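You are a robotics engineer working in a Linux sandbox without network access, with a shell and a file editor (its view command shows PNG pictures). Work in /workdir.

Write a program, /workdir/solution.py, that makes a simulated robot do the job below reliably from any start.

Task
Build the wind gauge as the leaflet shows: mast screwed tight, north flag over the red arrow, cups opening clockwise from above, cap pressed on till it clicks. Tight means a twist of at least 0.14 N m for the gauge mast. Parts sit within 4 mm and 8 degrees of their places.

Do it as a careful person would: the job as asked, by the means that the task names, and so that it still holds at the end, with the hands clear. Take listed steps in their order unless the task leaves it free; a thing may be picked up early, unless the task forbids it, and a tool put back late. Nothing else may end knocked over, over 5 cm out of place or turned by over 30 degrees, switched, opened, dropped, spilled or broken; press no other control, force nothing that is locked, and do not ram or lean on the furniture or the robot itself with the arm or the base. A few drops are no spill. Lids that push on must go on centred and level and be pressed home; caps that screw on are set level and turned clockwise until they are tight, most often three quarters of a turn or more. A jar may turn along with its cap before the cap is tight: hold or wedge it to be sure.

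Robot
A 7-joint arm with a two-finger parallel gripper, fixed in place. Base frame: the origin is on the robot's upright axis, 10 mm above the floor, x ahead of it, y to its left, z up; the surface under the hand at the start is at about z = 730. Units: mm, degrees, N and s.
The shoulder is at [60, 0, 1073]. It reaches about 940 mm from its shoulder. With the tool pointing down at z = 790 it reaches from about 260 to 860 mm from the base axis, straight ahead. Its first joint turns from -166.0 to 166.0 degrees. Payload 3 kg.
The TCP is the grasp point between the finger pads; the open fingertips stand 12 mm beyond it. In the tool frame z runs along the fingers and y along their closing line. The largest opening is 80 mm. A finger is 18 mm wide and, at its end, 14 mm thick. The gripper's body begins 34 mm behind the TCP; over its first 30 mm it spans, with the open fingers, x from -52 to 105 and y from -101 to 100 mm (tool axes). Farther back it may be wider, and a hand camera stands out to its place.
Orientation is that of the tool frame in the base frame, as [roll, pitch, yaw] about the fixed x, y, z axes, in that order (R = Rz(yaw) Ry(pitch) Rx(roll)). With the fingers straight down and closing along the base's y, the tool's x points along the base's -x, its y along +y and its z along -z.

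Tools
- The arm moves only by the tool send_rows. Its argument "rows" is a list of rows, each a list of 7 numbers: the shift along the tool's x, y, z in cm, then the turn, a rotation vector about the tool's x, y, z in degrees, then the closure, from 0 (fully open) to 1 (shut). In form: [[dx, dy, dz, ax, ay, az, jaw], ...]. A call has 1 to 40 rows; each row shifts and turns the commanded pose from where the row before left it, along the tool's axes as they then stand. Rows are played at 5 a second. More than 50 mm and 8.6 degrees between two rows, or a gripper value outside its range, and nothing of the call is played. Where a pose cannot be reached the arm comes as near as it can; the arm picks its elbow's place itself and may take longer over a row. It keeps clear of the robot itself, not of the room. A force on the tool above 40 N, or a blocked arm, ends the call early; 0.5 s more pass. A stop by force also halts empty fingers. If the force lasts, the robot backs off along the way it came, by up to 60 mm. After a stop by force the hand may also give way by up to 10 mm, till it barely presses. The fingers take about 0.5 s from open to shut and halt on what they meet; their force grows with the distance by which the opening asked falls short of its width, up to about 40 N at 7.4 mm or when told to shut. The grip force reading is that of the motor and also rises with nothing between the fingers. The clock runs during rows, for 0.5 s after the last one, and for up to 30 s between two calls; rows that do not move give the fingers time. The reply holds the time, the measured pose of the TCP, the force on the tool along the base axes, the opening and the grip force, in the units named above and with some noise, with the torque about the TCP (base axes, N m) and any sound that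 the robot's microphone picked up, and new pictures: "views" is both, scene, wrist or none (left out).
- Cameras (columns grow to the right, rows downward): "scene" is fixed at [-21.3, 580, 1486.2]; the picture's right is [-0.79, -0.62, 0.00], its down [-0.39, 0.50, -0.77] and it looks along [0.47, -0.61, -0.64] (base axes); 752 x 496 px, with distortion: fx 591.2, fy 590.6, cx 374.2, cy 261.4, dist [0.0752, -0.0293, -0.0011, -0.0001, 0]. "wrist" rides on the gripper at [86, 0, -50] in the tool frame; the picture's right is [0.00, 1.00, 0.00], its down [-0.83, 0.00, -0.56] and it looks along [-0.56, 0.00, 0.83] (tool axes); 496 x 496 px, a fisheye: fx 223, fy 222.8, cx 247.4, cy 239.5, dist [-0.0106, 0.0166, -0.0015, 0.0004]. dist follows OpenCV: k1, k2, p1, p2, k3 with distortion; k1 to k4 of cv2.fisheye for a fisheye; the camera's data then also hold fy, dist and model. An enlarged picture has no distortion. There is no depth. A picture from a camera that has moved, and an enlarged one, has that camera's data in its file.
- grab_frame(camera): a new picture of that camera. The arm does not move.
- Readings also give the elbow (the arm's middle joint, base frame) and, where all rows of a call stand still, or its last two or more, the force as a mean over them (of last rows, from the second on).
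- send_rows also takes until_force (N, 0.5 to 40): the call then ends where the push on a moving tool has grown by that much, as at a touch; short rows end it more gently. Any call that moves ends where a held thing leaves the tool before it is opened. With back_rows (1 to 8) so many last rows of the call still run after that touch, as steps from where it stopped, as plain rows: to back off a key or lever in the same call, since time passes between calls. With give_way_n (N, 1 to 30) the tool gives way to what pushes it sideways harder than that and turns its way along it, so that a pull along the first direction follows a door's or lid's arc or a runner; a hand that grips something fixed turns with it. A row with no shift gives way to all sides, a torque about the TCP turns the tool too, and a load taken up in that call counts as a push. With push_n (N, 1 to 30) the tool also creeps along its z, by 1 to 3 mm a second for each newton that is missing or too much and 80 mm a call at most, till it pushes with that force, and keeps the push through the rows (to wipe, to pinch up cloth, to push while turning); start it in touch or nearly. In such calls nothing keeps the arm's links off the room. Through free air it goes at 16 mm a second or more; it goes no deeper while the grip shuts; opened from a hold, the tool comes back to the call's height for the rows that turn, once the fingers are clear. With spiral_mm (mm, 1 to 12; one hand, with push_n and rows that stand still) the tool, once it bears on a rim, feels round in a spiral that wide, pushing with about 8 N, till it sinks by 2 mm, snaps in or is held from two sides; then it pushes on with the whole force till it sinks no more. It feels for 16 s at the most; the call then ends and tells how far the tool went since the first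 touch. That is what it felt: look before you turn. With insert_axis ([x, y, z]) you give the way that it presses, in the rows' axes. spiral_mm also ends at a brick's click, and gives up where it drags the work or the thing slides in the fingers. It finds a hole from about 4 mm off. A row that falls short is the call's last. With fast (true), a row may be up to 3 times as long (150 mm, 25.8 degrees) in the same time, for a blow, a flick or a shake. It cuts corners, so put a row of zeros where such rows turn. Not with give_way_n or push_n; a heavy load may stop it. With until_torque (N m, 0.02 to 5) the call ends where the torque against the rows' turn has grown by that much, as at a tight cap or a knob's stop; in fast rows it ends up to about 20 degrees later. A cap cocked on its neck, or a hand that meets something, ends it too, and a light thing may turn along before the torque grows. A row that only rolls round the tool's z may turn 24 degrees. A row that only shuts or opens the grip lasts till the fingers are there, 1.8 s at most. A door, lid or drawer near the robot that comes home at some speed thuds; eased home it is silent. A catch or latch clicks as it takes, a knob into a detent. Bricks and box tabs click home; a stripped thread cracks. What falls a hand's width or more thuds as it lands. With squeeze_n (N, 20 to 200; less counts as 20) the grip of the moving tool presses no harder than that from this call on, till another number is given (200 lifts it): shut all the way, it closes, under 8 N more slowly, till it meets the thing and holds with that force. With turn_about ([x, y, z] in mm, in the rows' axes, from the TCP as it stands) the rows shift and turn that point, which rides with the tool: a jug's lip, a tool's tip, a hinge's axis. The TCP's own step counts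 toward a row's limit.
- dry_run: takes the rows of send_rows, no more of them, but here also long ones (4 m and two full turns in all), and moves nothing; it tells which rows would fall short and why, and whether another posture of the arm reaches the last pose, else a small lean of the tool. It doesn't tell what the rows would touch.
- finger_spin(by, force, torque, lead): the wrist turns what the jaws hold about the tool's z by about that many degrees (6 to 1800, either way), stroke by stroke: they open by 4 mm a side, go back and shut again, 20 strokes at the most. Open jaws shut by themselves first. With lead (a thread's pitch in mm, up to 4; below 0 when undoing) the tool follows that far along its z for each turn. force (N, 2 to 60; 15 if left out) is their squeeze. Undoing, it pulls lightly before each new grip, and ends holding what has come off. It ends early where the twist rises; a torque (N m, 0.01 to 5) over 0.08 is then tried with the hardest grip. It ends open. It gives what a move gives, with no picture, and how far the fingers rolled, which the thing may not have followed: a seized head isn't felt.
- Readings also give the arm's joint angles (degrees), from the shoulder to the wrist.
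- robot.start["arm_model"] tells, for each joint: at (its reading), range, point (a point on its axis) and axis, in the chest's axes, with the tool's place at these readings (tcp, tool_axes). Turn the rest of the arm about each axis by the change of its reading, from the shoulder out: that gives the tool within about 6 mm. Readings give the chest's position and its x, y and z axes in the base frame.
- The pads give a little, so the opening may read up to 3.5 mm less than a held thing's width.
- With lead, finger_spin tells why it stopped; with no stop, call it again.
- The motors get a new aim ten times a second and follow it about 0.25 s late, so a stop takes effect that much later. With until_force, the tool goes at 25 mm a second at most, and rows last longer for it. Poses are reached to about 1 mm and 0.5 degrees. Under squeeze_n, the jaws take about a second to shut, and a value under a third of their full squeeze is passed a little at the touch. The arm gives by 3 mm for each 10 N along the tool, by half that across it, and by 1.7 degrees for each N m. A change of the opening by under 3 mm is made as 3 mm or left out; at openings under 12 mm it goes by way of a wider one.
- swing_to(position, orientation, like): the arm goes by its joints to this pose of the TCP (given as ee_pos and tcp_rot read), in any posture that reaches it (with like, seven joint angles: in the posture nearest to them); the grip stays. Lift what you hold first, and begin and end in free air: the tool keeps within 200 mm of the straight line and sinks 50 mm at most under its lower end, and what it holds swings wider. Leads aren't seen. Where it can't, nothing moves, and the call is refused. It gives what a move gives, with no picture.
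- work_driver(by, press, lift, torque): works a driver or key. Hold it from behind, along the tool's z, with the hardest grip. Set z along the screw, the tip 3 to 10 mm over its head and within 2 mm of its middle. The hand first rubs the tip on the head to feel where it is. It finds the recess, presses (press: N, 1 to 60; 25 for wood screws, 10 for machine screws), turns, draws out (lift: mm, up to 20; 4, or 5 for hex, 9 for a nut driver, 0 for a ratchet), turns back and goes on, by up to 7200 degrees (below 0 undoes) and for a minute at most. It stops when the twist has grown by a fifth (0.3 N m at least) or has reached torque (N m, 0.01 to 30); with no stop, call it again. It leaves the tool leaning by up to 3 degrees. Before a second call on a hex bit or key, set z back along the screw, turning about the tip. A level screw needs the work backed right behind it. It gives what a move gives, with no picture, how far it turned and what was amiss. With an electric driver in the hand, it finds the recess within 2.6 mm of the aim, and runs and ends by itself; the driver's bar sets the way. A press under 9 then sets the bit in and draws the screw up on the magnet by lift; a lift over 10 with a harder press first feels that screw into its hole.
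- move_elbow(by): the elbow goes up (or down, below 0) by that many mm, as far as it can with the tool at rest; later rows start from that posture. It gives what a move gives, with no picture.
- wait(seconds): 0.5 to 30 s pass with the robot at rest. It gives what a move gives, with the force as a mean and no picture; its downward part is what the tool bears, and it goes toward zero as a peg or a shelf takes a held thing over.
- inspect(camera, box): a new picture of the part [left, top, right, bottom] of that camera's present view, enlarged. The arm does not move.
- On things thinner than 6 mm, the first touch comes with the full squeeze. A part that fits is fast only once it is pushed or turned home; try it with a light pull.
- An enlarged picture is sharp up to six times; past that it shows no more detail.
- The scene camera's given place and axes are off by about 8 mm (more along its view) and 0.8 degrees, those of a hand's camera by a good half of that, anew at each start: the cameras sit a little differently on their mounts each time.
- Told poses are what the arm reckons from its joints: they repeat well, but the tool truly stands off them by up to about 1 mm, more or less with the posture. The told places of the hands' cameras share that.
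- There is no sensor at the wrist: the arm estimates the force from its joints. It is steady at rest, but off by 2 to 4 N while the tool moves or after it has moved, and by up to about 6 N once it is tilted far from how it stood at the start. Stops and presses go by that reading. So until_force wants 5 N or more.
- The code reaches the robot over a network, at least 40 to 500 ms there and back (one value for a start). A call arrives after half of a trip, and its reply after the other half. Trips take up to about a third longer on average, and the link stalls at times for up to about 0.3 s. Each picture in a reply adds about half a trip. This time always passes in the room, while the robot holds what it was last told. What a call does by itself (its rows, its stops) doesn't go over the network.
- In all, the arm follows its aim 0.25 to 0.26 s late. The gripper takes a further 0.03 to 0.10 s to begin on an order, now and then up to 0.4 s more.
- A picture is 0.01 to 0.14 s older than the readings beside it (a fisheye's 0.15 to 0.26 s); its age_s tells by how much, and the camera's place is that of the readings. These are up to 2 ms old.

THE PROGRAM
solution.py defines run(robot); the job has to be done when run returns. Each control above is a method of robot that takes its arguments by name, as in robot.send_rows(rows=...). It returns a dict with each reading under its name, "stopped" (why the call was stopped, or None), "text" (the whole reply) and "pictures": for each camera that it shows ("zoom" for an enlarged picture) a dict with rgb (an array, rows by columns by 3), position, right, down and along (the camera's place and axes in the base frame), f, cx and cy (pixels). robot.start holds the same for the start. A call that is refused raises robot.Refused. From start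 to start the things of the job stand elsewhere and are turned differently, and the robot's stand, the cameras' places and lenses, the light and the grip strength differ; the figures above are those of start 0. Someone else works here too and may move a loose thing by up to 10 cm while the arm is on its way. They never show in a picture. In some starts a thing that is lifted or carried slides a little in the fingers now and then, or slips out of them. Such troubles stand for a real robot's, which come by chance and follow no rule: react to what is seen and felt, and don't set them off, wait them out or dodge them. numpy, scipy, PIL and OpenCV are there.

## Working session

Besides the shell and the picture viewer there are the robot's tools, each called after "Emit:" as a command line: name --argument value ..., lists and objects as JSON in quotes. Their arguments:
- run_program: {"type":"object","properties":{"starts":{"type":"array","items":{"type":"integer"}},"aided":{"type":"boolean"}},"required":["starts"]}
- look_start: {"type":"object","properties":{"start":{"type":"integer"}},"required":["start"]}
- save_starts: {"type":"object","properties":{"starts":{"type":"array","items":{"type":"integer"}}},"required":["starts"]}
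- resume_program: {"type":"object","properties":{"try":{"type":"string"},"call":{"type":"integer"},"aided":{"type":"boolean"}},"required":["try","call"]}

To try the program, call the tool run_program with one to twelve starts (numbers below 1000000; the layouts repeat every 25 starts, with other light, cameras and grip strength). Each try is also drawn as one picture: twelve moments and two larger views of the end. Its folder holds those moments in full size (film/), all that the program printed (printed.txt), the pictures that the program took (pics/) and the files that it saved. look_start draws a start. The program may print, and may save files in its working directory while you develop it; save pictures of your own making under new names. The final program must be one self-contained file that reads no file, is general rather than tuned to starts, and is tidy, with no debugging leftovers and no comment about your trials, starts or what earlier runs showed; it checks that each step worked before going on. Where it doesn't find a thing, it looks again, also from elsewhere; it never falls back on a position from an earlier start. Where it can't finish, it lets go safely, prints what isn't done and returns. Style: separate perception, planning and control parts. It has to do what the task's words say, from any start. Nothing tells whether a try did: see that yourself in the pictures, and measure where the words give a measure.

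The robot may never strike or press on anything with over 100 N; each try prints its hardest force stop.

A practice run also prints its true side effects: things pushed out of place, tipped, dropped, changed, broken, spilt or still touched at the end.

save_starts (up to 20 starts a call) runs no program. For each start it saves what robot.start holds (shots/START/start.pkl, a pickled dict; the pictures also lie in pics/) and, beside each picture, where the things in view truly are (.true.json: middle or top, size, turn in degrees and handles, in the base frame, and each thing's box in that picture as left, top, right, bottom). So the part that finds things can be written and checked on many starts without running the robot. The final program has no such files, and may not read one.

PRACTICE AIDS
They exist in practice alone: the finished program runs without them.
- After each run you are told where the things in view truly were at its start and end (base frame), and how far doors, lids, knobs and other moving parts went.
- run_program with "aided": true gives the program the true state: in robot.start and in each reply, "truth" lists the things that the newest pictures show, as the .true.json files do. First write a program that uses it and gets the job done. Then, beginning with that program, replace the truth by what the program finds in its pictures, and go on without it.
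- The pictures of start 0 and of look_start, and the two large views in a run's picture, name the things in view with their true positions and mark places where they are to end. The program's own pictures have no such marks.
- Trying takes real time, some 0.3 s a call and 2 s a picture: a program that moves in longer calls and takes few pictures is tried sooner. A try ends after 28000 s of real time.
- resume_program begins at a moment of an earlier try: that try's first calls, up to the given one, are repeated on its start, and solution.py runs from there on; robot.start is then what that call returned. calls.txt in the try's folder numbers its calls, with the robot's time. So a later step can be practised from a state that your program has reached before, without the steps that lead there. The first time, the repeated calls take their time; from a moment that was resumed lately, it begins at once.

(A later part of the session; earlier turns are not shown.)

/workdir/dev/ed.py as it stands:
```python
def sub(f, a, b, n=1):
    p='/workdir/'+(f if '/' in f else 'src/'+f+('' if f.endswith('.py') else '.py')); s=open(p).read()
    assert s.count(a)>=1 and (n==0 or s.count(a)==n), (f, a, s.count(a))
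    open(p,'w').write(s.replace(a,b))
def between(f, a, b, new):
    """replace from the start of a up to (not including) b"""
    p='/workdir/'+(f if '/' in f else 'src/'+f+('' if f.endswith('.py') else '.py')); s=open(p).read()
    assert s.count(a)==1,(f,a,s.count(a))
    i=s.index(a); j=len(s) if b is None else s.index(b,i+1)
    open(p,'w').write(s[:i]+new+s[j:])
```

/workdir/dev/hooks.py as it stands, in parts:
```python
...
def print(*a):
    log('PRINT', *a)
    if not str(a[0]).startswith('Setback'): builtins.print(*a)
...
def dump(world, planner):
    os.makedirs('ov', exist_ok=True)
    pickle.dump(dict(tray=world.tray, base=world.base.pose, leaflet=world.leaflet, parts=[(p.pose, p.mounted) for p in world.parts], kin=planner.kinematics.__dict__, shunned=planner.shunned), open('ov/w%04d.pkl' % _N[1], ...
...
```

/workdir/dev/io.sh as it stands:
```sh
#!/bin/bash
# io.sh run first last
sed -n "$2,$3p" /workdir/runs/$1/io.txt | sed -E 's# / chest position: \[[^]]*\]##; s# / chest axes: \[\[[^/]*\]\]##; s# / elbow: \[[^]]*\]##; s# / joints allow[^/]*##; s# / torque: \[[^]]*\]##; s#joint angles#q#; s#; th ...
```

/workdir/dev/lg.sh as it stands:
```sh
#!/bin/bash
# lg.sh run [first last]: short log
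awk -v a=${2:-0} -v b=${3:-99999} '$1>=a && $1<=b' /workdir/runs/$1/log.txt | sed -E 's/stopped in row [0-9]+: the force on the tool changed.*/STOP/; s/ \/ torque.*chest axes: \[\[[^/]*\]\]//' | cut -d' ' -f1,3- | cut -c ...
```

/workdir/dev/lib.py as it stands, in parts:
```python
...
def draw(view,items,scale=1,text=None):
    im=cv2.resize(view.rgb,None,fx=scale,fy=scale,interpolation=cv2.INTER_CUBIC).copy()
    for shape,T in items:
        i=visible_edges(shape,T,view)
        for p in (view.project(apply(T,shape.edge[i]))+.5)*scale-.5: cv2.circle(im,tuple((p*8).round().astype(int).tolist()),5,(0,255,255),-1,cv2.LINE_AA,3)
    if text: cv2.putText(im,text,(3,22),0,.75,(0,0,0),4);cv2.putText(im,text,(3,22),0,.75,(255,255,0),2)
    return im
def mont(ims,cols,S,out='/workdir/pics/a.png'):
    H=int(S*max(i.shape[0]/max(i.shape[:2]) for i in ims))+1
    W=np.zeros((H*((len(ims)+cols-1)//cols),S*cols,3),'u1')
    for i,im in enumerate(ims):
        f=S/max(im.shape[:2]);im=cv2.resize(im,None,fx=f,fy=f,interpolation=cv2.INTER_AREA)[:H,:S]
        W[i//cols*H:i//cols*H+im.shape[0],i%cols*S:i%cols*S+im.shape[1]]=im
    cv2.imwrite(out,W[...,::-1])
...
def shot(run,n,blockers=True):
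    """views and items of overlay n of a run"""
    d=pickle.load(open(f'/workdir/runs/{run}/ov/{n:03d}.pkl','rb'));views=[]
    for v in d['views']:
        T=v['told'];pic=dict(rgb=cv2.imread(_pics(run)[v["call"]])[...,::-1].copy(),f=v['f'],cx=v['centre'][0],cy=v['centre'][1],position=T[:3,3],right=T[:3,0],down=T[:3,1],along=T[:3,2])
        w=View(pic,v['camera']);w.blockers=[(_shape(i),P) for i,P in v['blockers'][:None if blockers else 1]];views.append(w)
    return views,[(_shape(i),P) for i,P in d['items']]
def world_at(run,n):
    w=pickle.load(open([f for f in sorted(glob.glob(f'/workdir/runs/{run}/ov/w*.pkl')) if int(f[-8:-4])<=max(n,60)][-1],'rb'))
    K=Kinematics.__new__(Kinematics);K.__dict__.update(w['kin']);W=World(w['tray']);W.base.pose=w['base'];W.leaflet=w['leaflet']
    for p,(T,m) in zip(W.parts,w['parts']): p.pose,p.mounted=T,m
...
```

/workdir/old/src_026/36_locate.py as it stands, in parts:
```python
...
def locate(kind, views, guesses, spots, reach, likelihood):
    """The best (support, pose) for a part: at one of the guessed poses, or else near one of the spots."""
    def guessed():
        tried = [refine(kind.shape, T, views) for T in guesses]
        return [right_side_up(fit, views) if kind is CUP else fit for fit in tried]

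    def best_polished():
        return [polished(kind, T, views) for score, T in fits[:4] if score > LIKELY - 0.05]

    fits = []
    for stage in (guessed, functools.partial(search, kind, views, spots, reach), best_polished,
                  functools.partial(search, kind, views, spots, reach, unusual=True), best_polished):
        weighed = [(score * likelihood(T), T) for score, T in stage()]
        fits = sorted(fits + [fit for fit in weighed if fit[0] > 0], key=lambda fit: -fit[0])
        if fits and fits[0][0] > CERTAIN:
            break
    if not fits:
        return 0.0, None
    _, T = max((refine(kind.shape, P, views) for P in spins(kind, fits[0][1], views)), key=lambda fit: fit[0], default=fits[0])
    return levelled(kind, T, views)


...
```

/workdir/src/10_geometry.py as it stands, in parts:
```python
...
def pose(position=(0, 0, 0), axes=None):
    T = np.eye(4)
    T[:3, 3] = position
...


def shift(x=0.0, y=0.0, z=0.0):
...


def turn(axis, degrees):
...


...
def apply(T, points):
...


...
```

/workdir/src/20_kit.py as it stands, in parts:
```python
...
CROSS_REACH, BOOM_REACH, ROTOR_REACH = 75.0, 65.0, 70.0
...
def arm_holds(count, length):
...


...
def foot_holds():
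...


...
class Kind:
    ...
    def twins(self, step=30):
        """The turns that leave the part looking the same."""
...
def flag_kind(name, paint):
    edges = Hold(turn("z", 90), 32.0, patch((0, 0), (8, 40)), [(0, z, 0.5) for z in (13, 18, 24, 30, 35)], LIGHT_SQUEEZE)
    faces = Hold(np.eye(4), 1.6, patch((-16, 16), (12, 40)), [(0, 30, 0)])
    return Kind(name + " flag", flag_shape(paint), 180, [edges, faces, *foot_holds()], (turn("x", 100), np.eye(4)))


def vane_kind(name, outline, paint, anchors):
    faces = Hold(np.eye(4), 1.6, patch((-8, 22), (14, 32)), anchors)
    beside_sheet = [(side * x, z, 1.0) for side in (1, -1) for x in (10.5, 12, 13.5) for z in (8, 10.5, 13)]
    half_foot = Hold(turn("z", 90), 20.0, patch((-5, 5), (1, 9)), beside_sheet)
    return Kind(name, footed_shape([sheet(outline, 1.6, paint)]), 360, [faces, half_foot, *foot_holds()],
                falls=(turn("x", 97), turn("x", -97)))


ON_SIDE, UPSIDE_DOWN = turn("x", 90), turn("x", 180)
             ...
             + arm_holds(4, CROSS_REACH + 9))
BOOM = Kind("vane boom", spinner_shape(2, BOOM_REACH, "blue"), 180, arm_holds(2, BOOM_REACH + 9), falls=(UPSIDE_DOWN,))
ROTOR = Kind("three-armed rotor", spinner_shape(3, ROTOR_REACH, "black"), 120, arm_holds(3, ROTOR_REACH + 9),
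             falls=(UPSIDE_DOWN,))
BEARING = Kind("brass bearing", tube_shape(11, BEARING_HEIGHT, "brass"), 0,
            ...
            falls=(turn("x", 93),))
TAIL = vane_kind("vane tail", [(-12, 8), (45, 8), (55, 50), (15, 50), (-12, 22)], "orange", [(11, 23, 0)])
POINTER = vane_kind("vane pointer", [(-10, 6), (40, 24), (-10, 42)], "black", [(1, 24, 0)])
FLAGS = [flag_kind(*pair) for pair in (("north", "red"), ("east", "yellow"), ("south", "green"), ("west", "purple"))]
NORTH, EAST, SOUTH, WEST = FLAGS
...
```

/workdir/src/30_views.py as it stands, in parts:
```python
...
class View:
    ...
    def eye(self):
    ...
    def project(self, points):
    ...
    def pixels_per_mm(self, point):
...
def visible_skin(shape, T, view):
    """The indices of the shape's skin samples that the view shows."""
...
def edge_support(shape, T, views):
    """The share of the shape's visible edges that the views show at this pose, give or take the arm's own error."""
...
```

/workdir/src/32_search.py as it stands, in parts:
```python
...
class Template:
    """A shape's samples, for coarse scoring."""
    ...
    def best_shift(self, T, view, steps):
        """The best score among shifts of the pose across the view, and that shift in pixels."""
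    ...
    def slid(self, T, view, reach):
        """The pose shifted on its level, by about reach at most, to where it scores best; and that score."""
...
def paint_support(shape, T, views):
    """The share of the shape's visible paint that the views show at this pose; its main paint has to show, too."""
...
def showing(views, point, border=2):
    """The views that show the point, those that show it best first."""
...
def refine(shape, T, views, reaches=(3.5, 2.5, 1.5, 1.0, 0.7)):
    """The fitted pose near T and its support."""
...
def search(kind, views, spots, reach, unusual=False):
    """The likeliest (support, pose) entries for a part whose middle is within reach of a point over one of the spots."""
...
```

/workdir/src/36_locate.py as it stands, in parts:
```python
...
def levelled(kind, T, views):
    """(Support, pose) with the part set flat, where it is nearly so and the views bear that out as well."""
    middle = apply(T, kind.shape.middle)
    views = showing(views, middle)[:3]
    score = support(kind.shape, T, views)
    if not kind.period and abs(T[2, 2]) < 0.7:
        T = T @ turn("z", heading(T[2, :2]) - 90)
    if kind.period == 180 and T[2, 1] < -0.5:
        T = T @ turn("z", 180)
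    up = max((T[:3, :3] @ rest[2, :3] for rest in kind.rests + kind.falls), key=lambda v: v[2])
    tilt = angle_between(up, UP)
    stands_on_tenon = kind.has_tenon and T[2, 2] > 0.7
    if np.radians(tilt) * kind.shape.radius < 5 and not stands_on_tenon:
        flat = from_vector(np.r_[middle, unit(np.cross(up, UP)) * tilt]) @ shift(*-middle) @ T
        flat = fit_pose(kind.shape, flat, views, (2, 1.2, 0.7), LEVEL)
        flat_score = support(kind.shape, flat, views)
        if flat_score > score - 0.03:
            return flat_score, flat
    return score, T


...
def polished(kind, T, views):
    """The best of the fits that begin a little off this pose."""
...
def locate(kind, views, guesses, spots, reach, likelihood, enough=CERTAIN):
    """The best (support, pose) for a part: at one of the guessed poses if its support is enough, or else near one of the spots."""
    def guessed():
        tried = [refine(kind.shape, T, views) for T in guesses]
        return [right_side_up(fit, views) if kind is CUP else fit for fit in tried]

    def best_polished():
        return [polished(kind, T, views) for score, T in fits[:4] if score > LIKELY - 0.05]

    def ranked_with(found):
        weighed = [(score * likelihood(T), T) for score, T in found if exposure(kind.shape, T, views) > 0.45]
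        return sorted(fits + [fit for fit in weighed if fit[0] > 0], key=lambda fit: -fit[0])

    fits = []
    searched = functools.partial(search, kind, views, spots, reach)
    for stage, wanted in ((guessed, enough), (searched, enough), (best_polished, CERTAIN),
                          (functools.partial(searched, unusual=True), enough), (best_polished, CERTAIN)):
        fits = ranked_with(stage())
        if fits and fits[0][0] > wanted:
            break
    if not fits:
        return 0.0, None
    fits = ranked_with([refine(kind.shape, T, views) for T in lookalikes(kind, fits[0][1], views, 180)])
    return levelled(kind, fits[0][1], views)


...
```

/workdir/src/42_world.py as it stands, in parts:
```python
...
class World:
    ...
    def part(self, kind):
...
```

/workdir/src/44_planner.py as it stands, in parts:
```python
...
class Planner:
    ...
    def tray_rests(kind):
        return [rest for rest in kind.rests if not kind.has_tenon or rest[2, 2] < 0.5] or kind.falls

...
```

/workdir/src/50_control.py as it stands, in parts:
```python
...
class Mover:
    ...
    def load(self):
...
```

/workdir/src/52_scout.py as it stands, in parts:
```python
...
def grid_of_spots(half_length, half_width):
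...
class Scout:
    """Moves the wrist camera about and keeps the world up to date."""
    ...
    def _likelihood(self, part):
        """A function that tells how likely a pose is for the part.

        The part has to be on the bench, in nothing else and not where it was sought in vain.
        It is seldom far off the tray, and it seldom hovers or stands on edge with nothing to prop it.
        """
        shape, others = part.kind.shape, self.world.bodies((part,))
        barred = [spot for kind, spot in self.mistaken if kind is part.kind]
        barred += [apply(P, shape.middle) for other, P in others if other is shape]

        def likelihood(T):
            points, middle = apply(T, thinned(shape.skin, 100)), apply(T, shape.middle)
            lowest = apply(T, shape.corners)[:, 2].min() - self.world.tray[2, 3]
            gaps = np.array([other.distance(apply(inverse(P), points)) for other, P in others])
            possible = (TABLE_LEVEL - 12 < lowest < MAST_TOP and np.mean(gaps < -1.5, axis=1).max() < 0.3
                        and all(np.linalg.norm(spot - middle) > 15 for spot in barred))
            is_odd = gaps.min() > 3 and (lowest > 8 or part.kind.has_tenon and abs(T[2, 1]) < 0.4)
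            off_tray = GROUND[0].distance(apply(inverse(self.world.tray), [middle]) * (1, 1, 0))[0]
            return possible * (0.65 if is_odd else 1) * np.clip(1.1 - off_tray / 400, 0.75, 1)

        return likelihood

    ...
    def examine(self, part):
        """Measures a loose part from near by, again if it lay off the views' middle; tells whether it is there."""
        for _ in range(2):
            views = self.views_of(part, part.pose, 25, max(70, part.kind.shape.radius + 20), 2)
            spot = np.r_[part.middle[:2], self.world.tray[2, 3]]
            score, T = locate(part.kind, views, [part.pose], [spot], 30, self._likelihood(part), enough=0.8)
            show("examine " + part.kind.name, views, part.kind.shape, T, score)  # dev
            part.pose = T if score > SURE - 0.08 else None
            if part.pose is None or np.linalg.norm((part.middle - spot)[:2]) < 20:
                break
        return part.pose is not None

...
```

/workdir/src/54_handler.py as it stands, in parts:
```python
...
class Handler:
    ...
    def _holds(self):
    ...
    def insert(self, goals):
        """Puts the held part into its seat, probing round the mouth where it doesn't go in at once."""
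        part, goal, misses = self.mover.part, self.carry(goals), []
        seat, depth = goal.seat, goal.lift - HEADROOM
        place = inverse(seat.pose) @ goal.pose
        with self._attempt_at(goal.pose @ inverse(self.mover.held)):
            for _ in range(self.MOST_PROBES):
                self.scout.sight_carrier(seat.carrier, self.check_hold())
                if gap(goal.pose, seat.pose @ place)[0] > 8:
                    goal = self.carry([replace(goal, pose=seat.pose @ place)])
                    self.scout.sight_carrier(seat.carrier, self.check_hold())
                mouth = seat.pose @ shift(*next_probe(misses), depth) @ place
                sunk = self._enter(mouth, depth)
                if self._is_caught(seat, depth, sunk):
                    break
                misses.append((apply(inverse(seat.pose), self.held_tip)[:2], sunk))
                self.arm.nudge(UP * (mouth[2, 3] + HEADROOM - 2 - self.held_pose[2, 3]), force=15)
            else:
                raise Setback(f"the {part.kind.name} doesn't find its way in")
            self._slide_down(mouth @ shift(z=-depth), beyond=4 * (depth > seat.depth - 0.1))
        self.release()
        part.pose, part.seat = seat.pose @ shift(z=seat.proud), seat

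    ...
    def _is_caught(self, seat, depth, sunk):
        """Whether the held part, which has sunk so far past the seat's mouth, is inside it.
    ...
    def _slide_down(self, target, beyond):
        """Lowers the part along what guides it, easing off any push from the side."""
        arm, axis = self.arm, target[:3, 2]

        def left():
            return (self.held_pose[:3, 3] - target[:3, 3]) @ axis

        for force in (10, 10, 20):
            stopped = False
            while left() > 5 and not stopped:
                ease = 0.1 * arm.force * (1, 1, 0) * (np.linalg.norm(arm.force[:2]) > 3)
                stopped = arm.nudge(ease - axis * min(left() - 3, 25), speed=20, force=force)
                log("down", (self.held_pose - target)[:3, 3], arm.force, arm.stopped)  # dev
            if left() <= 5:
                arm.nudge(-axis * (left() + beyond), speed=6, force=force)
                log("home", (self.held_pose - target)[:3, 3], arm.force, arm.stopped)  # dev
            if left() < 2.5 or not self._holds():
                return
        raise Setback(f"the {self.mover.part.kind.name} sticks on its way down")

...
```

View /workdir/pics/a.png

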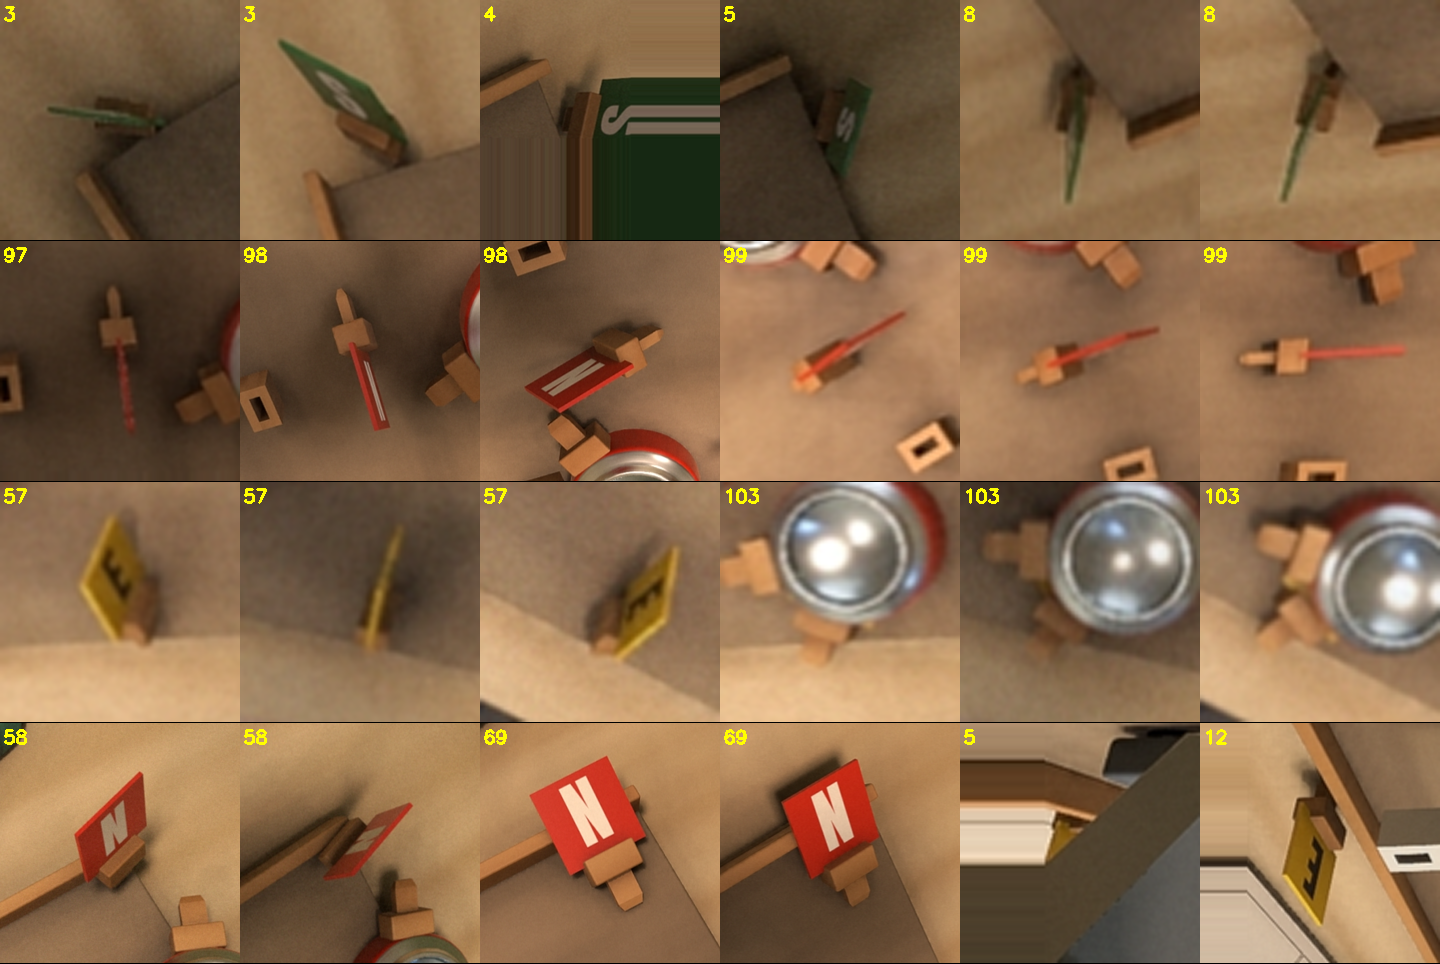

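```bash
cd /workdir && sed -n 1,59p src/32_search.py; sed -n 110,150p src/32_search.py; cat dev/falltest.py
```

```text
# =============================================================================
# Perception: the search for a part's pose
# =============================================================================

# The ranges of hue, saturation and brightness (against the picture's median) in which each paint shows.
ANY = (-1000, 1000)
PAINTS = {"red": ((-12, 14), (0.48, 1), ANY), "orange": ((18, 32), (0.5, 1), ANY),
          "yellow": ((40, 64), (0.48, 1), ANY), "brass": ((38, 70), (0.1, 1), (0.6, 9)),
          "green": ((85, 165), (0.24, 1), ANY), "blue": ((195, 240), (0.26, 1), ANY),
          "purple": ((255, 325), (0.2, 1), ANY), "wood": ((21, 37), (0.48, 1), ANY),
          "white": (ANY, (0, 0.26), (0.75, 9)), "pale": (ANY, (0, 0.4), (0.6, 9)),
          "black": (ANY, (0, 0.5), (0, 0.62)), "slate": (ANY, (0, 0.2), (0.2, 1.3)), "steel": (ANY, (0, 0.24), ANY)}
RED = list(PAINTS).index("red")
GRID = 2.0
DIRECTIONS = 8


def paint_maps(rgb):
    """For each paint, how well each pixel agrees with it."""
    def within(values, limits, softness):
        return np.clip(1 + np.minimum(values - limits[0], limits[1] - values) / softness, 0, 1)

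    hue, saturation, value = cv2.split(cv2.cvtColor(cv2.blur(rgb.astype(np.float32) / 255, (3, 3)), cv2.COLOR_RGB2HSV))
    value = value / max(np.median(value), 0.1)
    return np.array([within(wrap(hue - np.mean(h)) + np.mean(h), h, 5) * within(saturation, s, 0.1) * within(value, v, 0.2)
                     for h, s, v in PAINTS.values()], np.float32)


def edge_maps(tone):
    """For each direction of an edge's normal, how clearly each pixel shows such an edge."""
    gx, gy = (cv2.Sobel(tone, -1, *order, scale=1 / 8) for order in ((1, 0), (0, 1)))
    angles = np.arange(DIRECTIONS) * np.pi / DIRECTIONS
    across = np.array([np.linalg.norm(gx * float(np.cos(a)) + gy * float(np.sin(a)), axis=2) for a in angles])
    strength = np.maximum(across - 1.7 * np.roll(across, DIRECTIONS // 2, axis=0) - 1.0, 0)
    return strength / (strength + 2.5)


def paint_numbers(shape):
    """The number of each skin sample's paint; -1 where it has none."""
    numbers = {paint: k for k, paint in enumerate(PAINTS)}
    return np.array([numbers.get(paint, -1) for paint in shape.skin_paint])


def main_paint(numbers):
    return np.bincount(numbers[numbers >= 0]).argmax()


class Clues:
    """Coarse maps of a view's edges and paints, in which many poses are scored quickly."""
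    BORDER, UNSEEN = 120, 50

    def __init__(self, view, point):
        self.step = max(1.0, GRID * view.pixels_per_mm(point))
        spread = cv2.getStructuringElement(cv2.MORPH_ELLIPSE, (int(1.3 * self.step) | 1,) * 2)
        layers = [cv2.GaussianBlur(cv2.dilate(m, spread), (0, 0), 0.4 * self.step) for m in edge_maps(view.tone)]
        layers = [cv2.resize(m, None, fx=1 / self.step, fy=1 / self.step, interpolation=cv2.INTER_AREA)
                  for m in [*layers, *view.paints]]
        sight = unit(apply(inverse(T), view.eye) - shape.middle)
        left, right = shape.edge_left @ sight > 0, shape.edge_right @ sight > 0
        pixels, normals = edge_pixels(shape, T, view, thinned(np.flatnonzero((left ^ right) | (left & shape.edge_sharp)), 110))
        layers = np.round(np.arctan2(normals[:, 1], normals[:, 0]) * DIRECTIONS / np.pi).astype(int) % DIRECTIONS
        skin = self.painted[shape.skin_normal[self.painted] @ sight > 0.3]
        paint = clues.scores(DIRECTIONS + self.paints[skin], view.project(apply(T, shape.skin[skin])), steps)
        scores = clues.scores(layers, pixels, steps) * (0.15 + paint)
        y, x = np.unravel_index(scores.argmax(), scores.shape)
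        return scores[y, x], (np.array([x, y]) - steps) * clues.step

    def slid(self, T, view, reach):
        """The pose shifted on its level, by about reach at most, to where it scores best; and that score."""
        middle = apply(T, self.shape.middle)
        score, offset = self.best_shift(T, view, view.clues(middle).steps(reach * view.pixels_per_mm(middle)))
        return score, shift(*view.on_level(view.project(middle) + offset, middle[2]) - middle) @ T

    def at_best_height(self, T, view, views):
        """The pose shifted along the view's line of sight to where the other views agree best."""
        middle = apply(T, self.shape.middle)
        ray = (view.eye - middle) / (view.eye - middle)[2]
        others = [other for other in views if other is not view]
        poses = [shift(*ray * rise) @ T for rise in (0, 4, -4, -9, 8, 13, -14, 18)]
        return max(poses, key=lambda P: sum(self.best_shift(P, other, 0)[0] for other in others))


def paint_support(shape, T, views):
    """The share of the shape's visible paint that the views show at this pose; its main paint has to show, too."""
    paints = paint_numbers(shape)
    numbers, values = [], []
    for view in views:
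        index = visible_skin(shape, T, view)
        index = index[paints[index] >= 0]
        x, y = view.project(apply(T, shape.skin[index])).round().astype(int).T
        numbers.extend(paints[index])
        values.extend(view.paints[paints[index], y, x])
    if not values:
        return 0.7
    main = np.array(values)[np.equal(numbers, main_paint(paints))]
    return float(min(np.mean(values), np.mean(main) + 0.1 if len(main) >= 20 else 1))


exec(open('/workdir/dev/lib.py').read())
from multiprocessing import Pool
def desc(t):
    part=t.part;a=part.pose@t.grip.tool;b=t.goal.pose@t.grip.tool
    return '%s c%.0f %+d>%+d'%('R' if t.grip.hold.is_rough else 'h%d'%[h is t.grip.hold for h in part.kind.holds].index(True),t.cost,angle_between(a[:3,2],-UP)*np.sign(a[2,0]),angle_between(b[:3,2],-UP)*np.sign(b[2,0]))
def nm(p): return p.kind.name.split()[0 if 'flag' in p.kind.name else -1][:3]
def settle(W,P,t):
    t.part.pose=t.goal.pose;t.part.seat=t.goal.seat
    if not t.goal.seat:
        k=t.part.kind;rests=[r for r in k.rests+k.falls if not k.has_tenon or r[2,2]<.5]
        up=max((t.goal.pose[:3,:3]@(rest@S)[2,:3] for rest in rests for S in k.twins(5)),key=lambda v:v[2])
        t.part.pose=set_down(k.shape,from_vector(np.r_[0,0,0,unit(np.cross(up,UP))*angle_between(up,UP)])@pose(axes=t.goal.pose[:3,:3]),np.r_[t.part.middle[:2],W.tray[2,3]])
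def setup(name,seed):
    rng=np.random.default_rng(seed);s=SETS[seed%len(SETS)]
    W,K,R,P=world_of(s);A=Assembly(P)
    steps=list(A.steps);idx=[i for i,p in enumerate(steps) if nm(p)==name];i=idx[seed%len(idx)];part=steps[i]
    for p in steps[:i]: p.seat=A.seats(p)[0];p.pose=p.seat.pose;p.mounted=True
    if part.kind in FLAGS and part.kind is not SOUTH: f=W.part(SOUTH);f.seat=A.free_racks(f)[0];f.pose=f.seat.pose
    k=part.kind;rests=[r for r in (k.falls or k.rests) if r[2,2]>-.9 and (r[2,2]<.5 or not k.has_tenon)] or k.rests
    ob=W.obstacles(without=(part,))
    while True:
        T=set_down(k.shape,turn('z',rng.uniform(0,360))@rests[rng.integers(len(rests))],apply(W.tray,(rng.normal(0,170),rng.uniform(-200,100),0)))
        if ob.clearance(k.shape,shift(z=3)@T,3)>2: break
    part.pose=T;return W,K,R,P,A,part,s
def job(a):
    name,seed=a;W,K,R,P,A,part,s=setup(name,seed);t0=time.time()
    o='%s/%d L%d %s:'%(name,seed,s,apply(inverse(W.tray),part.middle)[:2].round().astype(int));ok=False
    for k in range(6):
        seats=A.seats(part);t=A.next_transfer(part,seats)
        if t is None: o+=' NONE';break
        ok=t.part is part and t.goal.seat in seats
        o+=' '+('' if ok else t.goal.seat.carrier.kind.name.split()[-1]+' ' if t.goal.seat else 'park ')+('' if t.part is part else '['+nm(t.part)+'] ')+desc(t)+','
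        A.cleared.add((t.part,part));settle(W,P,t);t.part.mounted=False
        if ok: break
    print(('ok  ' if ok else 'BAD ')+o,'%.0fs'%(time.time()-t0),flush=True)
if __name__=='__main__':
    a,b=map(int,sys.argv[2].split('-'))
    Pool(2).map(job,[(n,s) for n in sys.argv[1].split(',') for s in range(a,b)],1)
```

```bash
cd /workdir && cat > dev/flagcases.py <<'EOF'
exec(open('/workdir/dev/lib.py').read())
from multiprocessing import Pool
CASES=[('027_start69',n,SOUTH,(800,256,767)) for n in (3,5,8,31,33)]+[('027_start52',n,NORTH,(653,374,764)) for n in (97,98,99,101)]+[('027_start57',57,EAST,(295,441,770)),('027_start57',57,SOUTH,(792,58,784)),('027_start57',57,NORTH,(947,116,782)),('027_start57',3,NORTH,(947,116,782)),('027_start61',3,EAST,(537,515,759)),('027_start52',3,NORTH,(868,338,758))]
def views_for(c):
    run,n,kind,pt=c;V,_=shot(run,n)
    for v in V: v.blockers=[b for b in v.blockers if b[0] is not kind.shape]
    return V
def truth(k):
    run,n,kind,pt=c=CASES[k];V=views_for(c);pt=np.array(pt,float);tp=Template(kind.shape);near=showing(V,pt)[:3]
    g=[]
    for tilt in range(0,181,10):
        for lean in (-20,0,20,60,80,100,-60,-80,-100):
            for yaw in range(0,360,10):
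                T=turn('z',yaw)@turn('x',lean)@turn('y',tilt);T=shift(*pt-apply(T,kind.shape.middle))@T
                g.append((sum(tp.best_shift(T,v,3)[0] for v in near),T))
    g.sort(key=lambda e:-e[0]);fits=[refine(kind.shape,tp.slid(T,near[0],8)[1],V) for _,T in g[:40]]
    s,T=max(fits,key=lambda f:f[0]);s,T=max((s,T),polished(kind,T,V),key=lambda f:f[0])
    print(run[-2:],n,kind.name,'%.2f'%s,'edge',np.array([edge_support(kind.shape,T,[v]) for v in near]),'paint',np.array([paint_support(kind.shape,T,[v]) for v in near]),'tmpl',np.array([tp.best_shift(T,v,1)[0] for v in near]),'up',T[2,:3],(apply(T,kind.shape.middle)-pt).round(),flush=True)
    return T
if __name__=='__main__' and len(sys.argv)==1: pickle.dump(Pool(2).map(truth,range(len(CASES)),1),open('/workdir/dev/flagtruth.pkl','wb'))
EOF
time python3 dev/flagcases.py
```

```text
69 5 south flag 0.44 edge [0.56] paint [0.48] tmpl [0.35] up [-0.01  0.01  1.  ] [-0. -1. -2.]
69 3 south flag 0.26 edge [0.59 0.66] paint [0.1  0.18] tmpl [0.34 0.31] up [0.01 0.06 1.  ] [ 1. -2.  0.]
69 8 south flag 0.33 edge [0.46 0.21] paint [0.73 0.77] tmpl [0.46 0.12] up [-0.79 -0.15 -0.6 ] [-2. -8. -2.]
69 31 south flag 0.28 edge [0.61 0.64] paint [0.1  0.21] tmpl [0.34 0.36] up [-0.02  0.05  1.  ] [ 1. -2.  0.]
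69 33 south flag 0.40 edge [0.51 0.29] paint [0.71 0.69] tmpl [0.37 0.17] up [-0.85 -0.04 -0.52] [-9. -8.  9.]
52 97 north flag 0.81 edge [0.81] paint [0.96] tmpl [0.65] up [-0.93 -0.05  0.36] [-0.  1. -3.]
52 98 north flag 0.84 edge [0.81 0.87] paint [0.95 0.99] tmpl [0.6  0.72] up [-0.87  0.    0.5 ] [1. 1. 0.]
52 99 north flag 0.70 edge [0.67 0.64 0.76] paint [0.69 0.72 0.97] tmpl [0.49 0.53 0.72] up [-0.88 -0.02  0.47] [1. 2. 0.]
52 101 north flag 0.76 edge [0.76 0.73 0.79] paint [0.92 0.92 0.92] tmpl [0.56 0.64 0.59] up [-0.87  0.01  0.49] [ 1.  0. -0.]
57 57 east flag 0.56 edge [0.58 0.56 0.58] paint [0.49 0.6  0.63] tmpl [0.52 0.47 0.35] up [-0.81 -0.02  0.59] [ 9. -3.  0.]
57 57 south flag 0.24 edge [0.27 0.21] paint [0.74 0.85] tmpl [0.1  0.15] up [-0.23  0.15 -0.96] [ 4.  6. -5.]
57 57 north flag 0.61 edge [0.62 0.61] paint [0.83 0.73] tmpl [0.33 0.41] up [-0.05 -0.22  0.98] [-2.  2.  1.]
57 3 north flag 0.62 edge [0.64 0.59] paint [0.84 0.71] tmpl [0.34 0.5 ] up [-0.04 -0.21  0.98] [-1. -1.  1.]
61 3 east flag 0.74 edge [0.75 0.73] paint [0.62 0.69] tmpl [0.61 0.68] up [-0.01 -0.04  1.  ] [ 0.  0. -1.]
52 3 north flag 0.88 edge [0.93 0.82] paint [0.96 0.95] tmpl [0.52 0.58] up [-0.06  0.95  0.32] [ 1.  2. -1.]
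real	0m39.104s
user	1m14.425s
sys	0m0.416s
```

```bash
cd /workdir && cat > /tmp/t.py <<'EOF'
import sys;sys.argv.append('x')
exec(open('/workdir/dev/flagcases.py').read())
TT=pickle.load(open('/workdir/dev/flagtruth.pkl','rb'));ims=[]
for k in (0,1,2,10,9):
    c=CASES[k];T=TT[0] if k<3 else TT[k];pt=np.array(c[3],float);sh=c[2].shape
    if k==10: T=world_at(c[0],430)[0].holders[0].pose;T=[h.pose for h in world_at(c[0],430)[0].holders if np.linalg.norm(h.pose[:2,3]-pt[:2])<20][0]@shift(z=14)
    for v in showing(views_for(c),pt)[:3]:
        i=visible_skin(sh,T,v);px=v.project(apply(T,sh.skin[i])).round().astype(int)
        hsv=cv2.cvtColor(cv2.blur(v.rgb.astype(np.float32)/255,(3,3)),cv2.COLOR_RGB2HSV)[px[:,1],px[:,0]];pn=np.array(sh.skin_paint)[i]
        print(k,'%.2f'%edge_support(sh,T,[v]),[(p,(pn==p).sum(),np.percentile(hsv[pn==p][:,0],(20,50,80)).round(),np.median(hsv[pn==p][:,1:],0)) for p in set(pn) if p])
        im=draw(v,[(sh,T)],3);p=v.project(pt)*3;r=int(135*v.pixels_per_mm(pt));ims.append(cv2.getRectSubPix(im,(2*r,2*r),tuple(map(float,p))))
mont(ims,6,240)
EOF
python3 /tmp/t.py | sed 's/np.str_//g;s/np.int64//g;s/array//g;s/, dtype=float32//g'
```

```text
0 0.59 [('wood', (131), ([31., 34., 51.]), ([0.55, 0.21])), ('green', (46), ([42., 50., 57.]), ([0.43, 0.22]))]
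0 0.66 [('wood', (166), ([26., 28., 29.]), ([0.63, 0.32])), ('green', (350), ([42., 56., 74.]), ([0.47, 0.29]))]
1 0.37 [('wood', (131), ([27., 28., 31.]), ([0.63, 0.18])), ('green', (327), ([50., 66., 78.]), ([0.46, 0.18]))]
2 0.54 [('wood', (138), ([30., 31., 36.]), ([0.63, 0.23])), ('green', (46), ([40., 46., 50.]), ([0.48, 0.31]))]
2 0.58 [('wood', (127), ([28., 29., 33.]), ([0.62, 0.33])), ('green', (46), ([39., 41., 45.]), ([0.45, 0.45]))]
10 0.42 [('wood', (76), ([28., 30., 36.]), ([0.53, 0.36])), ('green', (23), ([37., 40., 47.]), ([0.44, 0.35]))]
10 0.54 [('wood', (120), ([27., 29., 34.]), ([0.6 , 0.45])), ('green', (46), ([34., 38., 55.]), ([0.57, 0.4 ]))]
9 0.58 [('wood', (110), ([28., 31., 35.]), ([0.65, 0.35])), ('yellow', (46), ([35., 37., 38.]), ([0.63, 0.46]))]
9 0.56 [('wood', (178), ([26., 27., 28.]), ([0.62, 0.39])), ('yellow', (326), ([35., 38., 39.]), ([0.82, 0.5 ]))]
9 0.58 [('wood', (171), ([27., 27., 28.]), ([0.59, 0.36])), ('yellow', (350), ([35., 38., 40.]), ([0.78, 0.5 ]))]
```

View /workdir/pics/a.png

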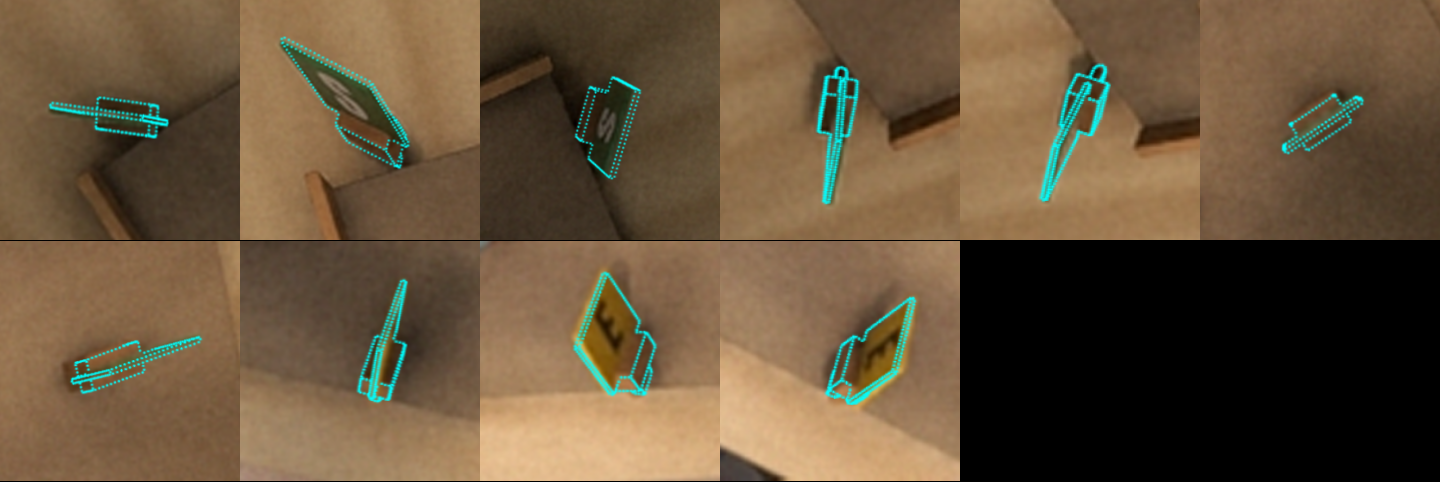

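```bash
cd /workdir && for a in "52 121" "52 198" "57 539" "66 56" "68 449" "57 351" "65 719"; do set -- $a; dev/io.sh 027_start$1 $2 $2 | sed -E 's/tcp_rot[^/]*\///; s/q: [^/]*//' | cut -c1-330; done; grep -h " home " runs/02[567]*/log.txt | tr -d '[]' | awk '{d=sqrt($4*$4+$5*$5); if(d>2.5) print d,$0}' | cut -c1-80 | sort -rn | head; for r in runs/027*; do echo -n "$(grep -c 'left the tool' $r/io.txt) "; done; dev/lg.sh 027_start53 1005 1030 | cut -c1-150
```

```text
121 send_rows {'rows': (12, '[-36.2 0.1 42.5 0 -0.1 0.1]'), 'until_force': 9} -> t: 260.3 / ee_pos: [216.3, 491.7, 787.8] /  force: [-2.9, -1.4, -0.7] / opening: 0.0 / gripper_force: 29.1 / / stopped in row 12: the held thing left the tool
198 send_rows {'rows': (12, '[-2.1 -0.3 56.2 -0.2 0.2 0.3]'), 'until_force': 9} -> t: 394.9 / ee_pos: [241.3, 491.7, 783.5] /  force: [-0.3, -0.2, -0.4] / opening: 17.4 / gripper_force: 0.0 / / stopped in row 12: the held thing left the tool
539 send_rows {'rows': (12, '[18.2 0.5 52.9 -0.1 -0.1 -0]'), 'until_force': 9} -> t: 1079.3 / ee_pos: [340.2, 432.4, 804.9] /  force: [0.0, -1.6, -0.3] / opening: 56.1 / gripper_force: 22.1 / / stopped in row 11: the force on the tool changed by as much as was asked
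56 send_rows {'rows': (6, '[-3.3 0 6.3 0 0 0]'), 'until_force': 6} -> t: 119.2 / ee_pos: [514.3, 283.0, 763.0] /  force: [-1.2, -2.0, -0.5] / opening: 26.0 / gripper_force: 0.1 / / stopped in row 2: the force on the tool changed by as much as was asked
449 send_rows {'rows': (6, '[-0.3 -0.4 25.1 0.1 -0 -0.3]'), 'until_force': 9} -> t: 879.5 / ee_pos: [673.9, 92.8, 775.8] /  force: [-0.4, -0.1, 2.0] / opening: 44.3 / gripper_force: 1.0 / / stopped in row 6: the force on the tool changed by as much as was asked
351 send_rows {'rows': (6, '[-0.1 -0.8 7 0 0 0]'), 'until_force': 6} -> t: 756.0 / ee_pos: [575.8, 146.6, 772.9] /  force: [-0.3, 0.7, 0.9] / opening: 43.9 / gripper_force: 0.1 / / stopped in row 5: the force on the tool changed by as much as was asked
719 send_rows {'rows': (6, '[-7.9 0.1 -29 0 0 0]'), 'until_force': 15} -> t: 1421.7 / ee_pos: [145.8, 542.7, 788.4] /  force: [-1.0, -0.4, -0.6] / opening: 0.0 / gripper_force: 19.6 / / stopped in row 6: the held thing left the tool
12.5252 666 2446 home 9.8 -7.8 -4.6 12.1 -14.9 22 None
2.88617 606 2189 home 2.8 -0.7 -5.5 -1.3 -7.5 30.4 None
0 4 1 2 0 1 3 0 0 0 0 0 1005 #146 measure gauge mast 0.71 [0 0.2 -0 0.1 0 0]
1011 #147 measure three-armed rotor 0.92 [0.2 0 0.8 0.1 -0.1 0.1]
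1011 MOUNTED three-armed rotor True [0.2 0.8 0.1]
1017 #148 examine wind cup 0.65
1017 PLAN wind cup -> three-armed rotor h9 c2.0 +40>-62 tcp[1.4 5.7 39.4]
1023 #149 measure three-armed rotor 0.91 [-0 0.1 0 -0.1 -0.1 -0.1]
1024 PRINT Setback: the arm has no way to a pose.
1030 #150 examine wind cup 0.69
1030 PLAN wind cup -> three-armed rotor h9 c4.2 +40>-63 tcp[1.3 7.7 39.3]
```

```bash
cd /workdir && cat > /tmp/e.py <<'EOF'
exec(open('/workdir/dev/ed.py').read())
sub('20_kit','''[edges, faces, *foot_holds()], (turn("x", 100), np.eye(4)))''','''[edges, faces, *foot_holds()],
                rests=(turn("x", 100), np.eye(4)), falls=(turn("y", 60),))''')
sub('20_kit','def vane_kind(name, outline, paint, anchors):','def vane_kind(name, outline, paint, anchors, tilts_on_edge):')
sub('20_kit','falls=(turn("x", 97), turn("x", -97)))','falls=(turn("x", 97), turn("x", -97), *(turn("y", tilt) for tilt in tilts_on_edge)))')
sub('20_kit','"orange", [(11, 23, 0)])','"orange", [(11, 23, 0)], (27, -65, -90))')
sub('20_kit','"black", [(1, 24, 0)])','"black", [(1, 24, 0)], (46, -65, -90))')
sub('20_kit','arm_holds(2, BOOM_REACH + 9), falls=(UPSIDE_DOWN,))','arm_holds(2, BOOM_REACH + 9))')
sub('20_kit','''arm_holds(3, ROTOR_REACH + 9),
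             falls=(UPSIDE_DOWN,))''','arm_holds(3, ROTOR_REACH + 9))')
sub('44_planner','''        return [rest for rest in kind.rests if not kind.has_tenon or rest[2, 2] < 0.5] or kind.falls''','''        """The ways in which a part is laid on the tray: one with a tenon on its face."""
        return [rest for rest in kind.rests + kind.falls if abs(rest[2, 1]) > 0.9] if kind.has_tenon else kind.rests''')
sub('36_locate','''    up = max((T[:3, :3] @ rest[2, :3] for rest in kind.rests + kind.falls), key=lambda v: v[2])''','''    rests = [rest @ twin for rest in kind.rests + kind.falls for twin in kind.twins()]
    up = max((T[:3, :3] @ rest[2, :3] for rest in rests), key=lambda v: v[2])''')
between('36_locate','    searched = functools','    if not fits:','''    for stage in (guessed, functools.partial(search, kind, views, spots, reach), best_polished,
                  functools.partial(search, kind, views, spots, reach, unusual=True), best_polished):
        fits = ranked_with(stage())
        if fits and fits[0][0] > enough:
            break
''')
sub('52_scout','enough=0.8','enough=0.75')
sub('52_scout','part.kind.has_tenon and abs(T[2, 1]) < 0.4)','part.kind in (TAIL, POINTER) and abs(T[2, 1]) < 0.4)')
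sub('52_scout','''and it seldom hovers or stands on edge with nothing to prop it.''','''and with nothing to prop it, it seldom hovers or, if a vane, stands on edge.''')
sub('54_handler','''                if self._is_caught(seat, depth, sunk):''','''                if sunk > min((other for _, other in misses), default=0) + 2 and self._is_caught(seat, depth, sunk):''')
sub('54_handler','''            if left() < 2.5 or not self._holds():
                return
''','''            if np.linalg.norm((self.held_pose - target)[:2, 3]) > 7:
                break
            if left() < 2.5 or not self._holds():
                return
''')
EOF
python3 /tmp/e.py; cat > /tmp/t.py <<'EOF'
import sys;sys.argv.append('x')
exec(open('/workdir/dev/flagcases.py').read())
exec(os.environ.get('X',''))
TT=pickle.load(open('/workdir/dev/flagtruth.pkl','rb'))
def one(k):
    run,n,kind,pt=c=CASES[k];V=views_for(c);W=world_at(run,300)[0]
    for p in W.parts: p.pose=None
    sc=Scout.__new__(Scout);sc.world=W;sc.mistaken=[];t=time.time()
    spots=apply(W.tray,grid_of_spots(580,225))
    s,T=locate(kind,V,[],spots,36,sc._likelihood(W.part(kind)))
    print(run[-2:],n,kind.name,'%.2f'%s,T is not None and round(np.linalg.norm(apply(T,kind.shape.middle)-pt)),T is not None and T[2,:3],'%.0fs'%(time.time()-t),flush=True)
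Pool(2).map(one,[k for k in range(len(CASES)) if k!=6],1)
EOF
python3 /tmp/t.py
```

```text
69 5 south flag 0.24 117 [-0.01 -0.03  1.  ] 6s
69 3 south flag 0.45 99 [-0.3  -0.    0.95] 12s
69 8 south flag 0.45 105 [-0.18 -0.12  0.98] 15s
69 31 south flag 0.48 106 [-0.07 -0.08  0.99] 12s
52 97 north flag 0.76 2 [-0.93 -0.01  0.38] 4s
69 33 south flag 0.45 102 [0.07 0.16 0.98] 14s
52 99 north flag 0.69 2 [-0.87 -0.    0.5 ] 11s
52 101 north flag 0.49 196 [ 0.    0.98 -0.17] 14s
57 57 east flag 0.38 18 [ 0.39 -0.01  0.92] 12s
57 57 north flag 0.34 13 [ 0.24 -0.23  0.94] 7s
57 57 south flag 0.46 209 [ 0.01 -0.15  0.99] 11s
61 3 east flag 0.70 1 [-0.01 -0.01  1.  ] 3s
57 3 north flag 0.24 9 [-0.02  0.11  0.99] 7s
52 3 north flag 0.87 2 [-0.03  0.96  0.29] 5s
```

```bash
cd /workdir && cat > /tmp/t2.py <<'EOF'
import sys;sys.argv.append('x')
exec(open('/workdir/dev/flagcases.py').read())
TT=pickle.load(open('/workdir/dev/flagtruth.pkl','rb'))
_d=distinct
for k in (8,9,12):
    run,n,kind,pt=c=CASES[k];V=views_for(c);W=world_at(run,300)[0];spots=apply(W.tray,grid_of_spots(580,225))
    def distinct(*a):
        r=_d(*a);print('  coarse',' '.join('%.2f/%d/%d'%(s,*err(kind,T,TT[k])) for s,T,v in r));return r
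    for u in (False,True):
        f=search(kind,V,spots,36,u);print(k,u,' '.join('%.2f/%d/%d'%(s,*err(kind,T,TT[k])) for s,T in f[:6]))
EOF
python3 /tmp/t2.py
```

```text
  coarse 0.30/11/96 0.25/16/127 0.22/15/61 0.22/59/89 0.21/34/158 0.19/176/158 0.18/160/95 0.18/162/95 0.18/176/95 0.18/154/70 0.17/81/84 0.17/188/63 0.17/168/163 0.17/192/103
8 False 0.49/196/102 0.42/8/67 0.39/183/64 0.26/9/100 0.26/25/158 0.24/21/130
  coarse 0.50/19/88 0.45/14/39 0.44/19/126 0.33/27/154 0.28/198/122 0.27/26/156 0.26/166/137 0.26/180/77 0.26/177/171 0.26/171/161 0.25/123/88 0.25/169/102 0.24/36/81 0.24/75/69
8 True 0.41/8/40 0.40/10/84 0.38/27/151 0.37/32/160 0.35/169/164 0.27/180/166
  coarse 0.47/772/54 0.41/764/54 0.37/757/57 0.35/795/55 0.35/771/132 0.34/18/55 0.34/13/55 0.33/750/85 0.32/759/97 0.32/482/74 0.32/745/92 0.29/763/143 0.28/863/54 0.28/672/74
9 False 0.44/752/81 0.35/745/94 0.34/805/58 0.31/866/54 0.30/9/55 0.28/758/96
  coarse 0.61/699/89 0.59/690/122 0.59/685/89 0.58/662/93 0.58/655/79 0.56/648/110 0.51/561/89 0.50/860/57 0.49/563/90 0.48/863/57 0.48/518/99 0.47/814/57 0.46/787/99 0.44/811/57
9 True 0.33/860/60 0.31/865/60 0.30/815/60 0.28/813/60 0.24/784/97 0.15/561/85
  coarse 0.45/13/51 0.40/87/59 0.38/13/51 0.37/8/28 0.27/93/21 0.26/82/28 0.21/69/36 0.19/78/28 0.19/27/112 0.19/70/21 0.18/85/89 0.15/29/49 0.15/83/87 0.15/97/19
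12 False 0.24/8/24 0.16/16/52 0.15/15/50 0.15/73/26 0.12/77/30 0.12/32/115
  coarse 0.61/63/35 0.59/66/32 0.57/93/53 0.55/98/34 0.55/91/30 0.54/59/32 0.42/21/76 0.41/85/71 0.41/15/54 0.40/16/71 0.36/86/72 0.34/86/73 0.33/15/30 0.25/27/82
12 True 0.23/13/32 0.19/28/68 0.14/105/76 0.13/98/34 0.12/70/34 0.12/14/54
```

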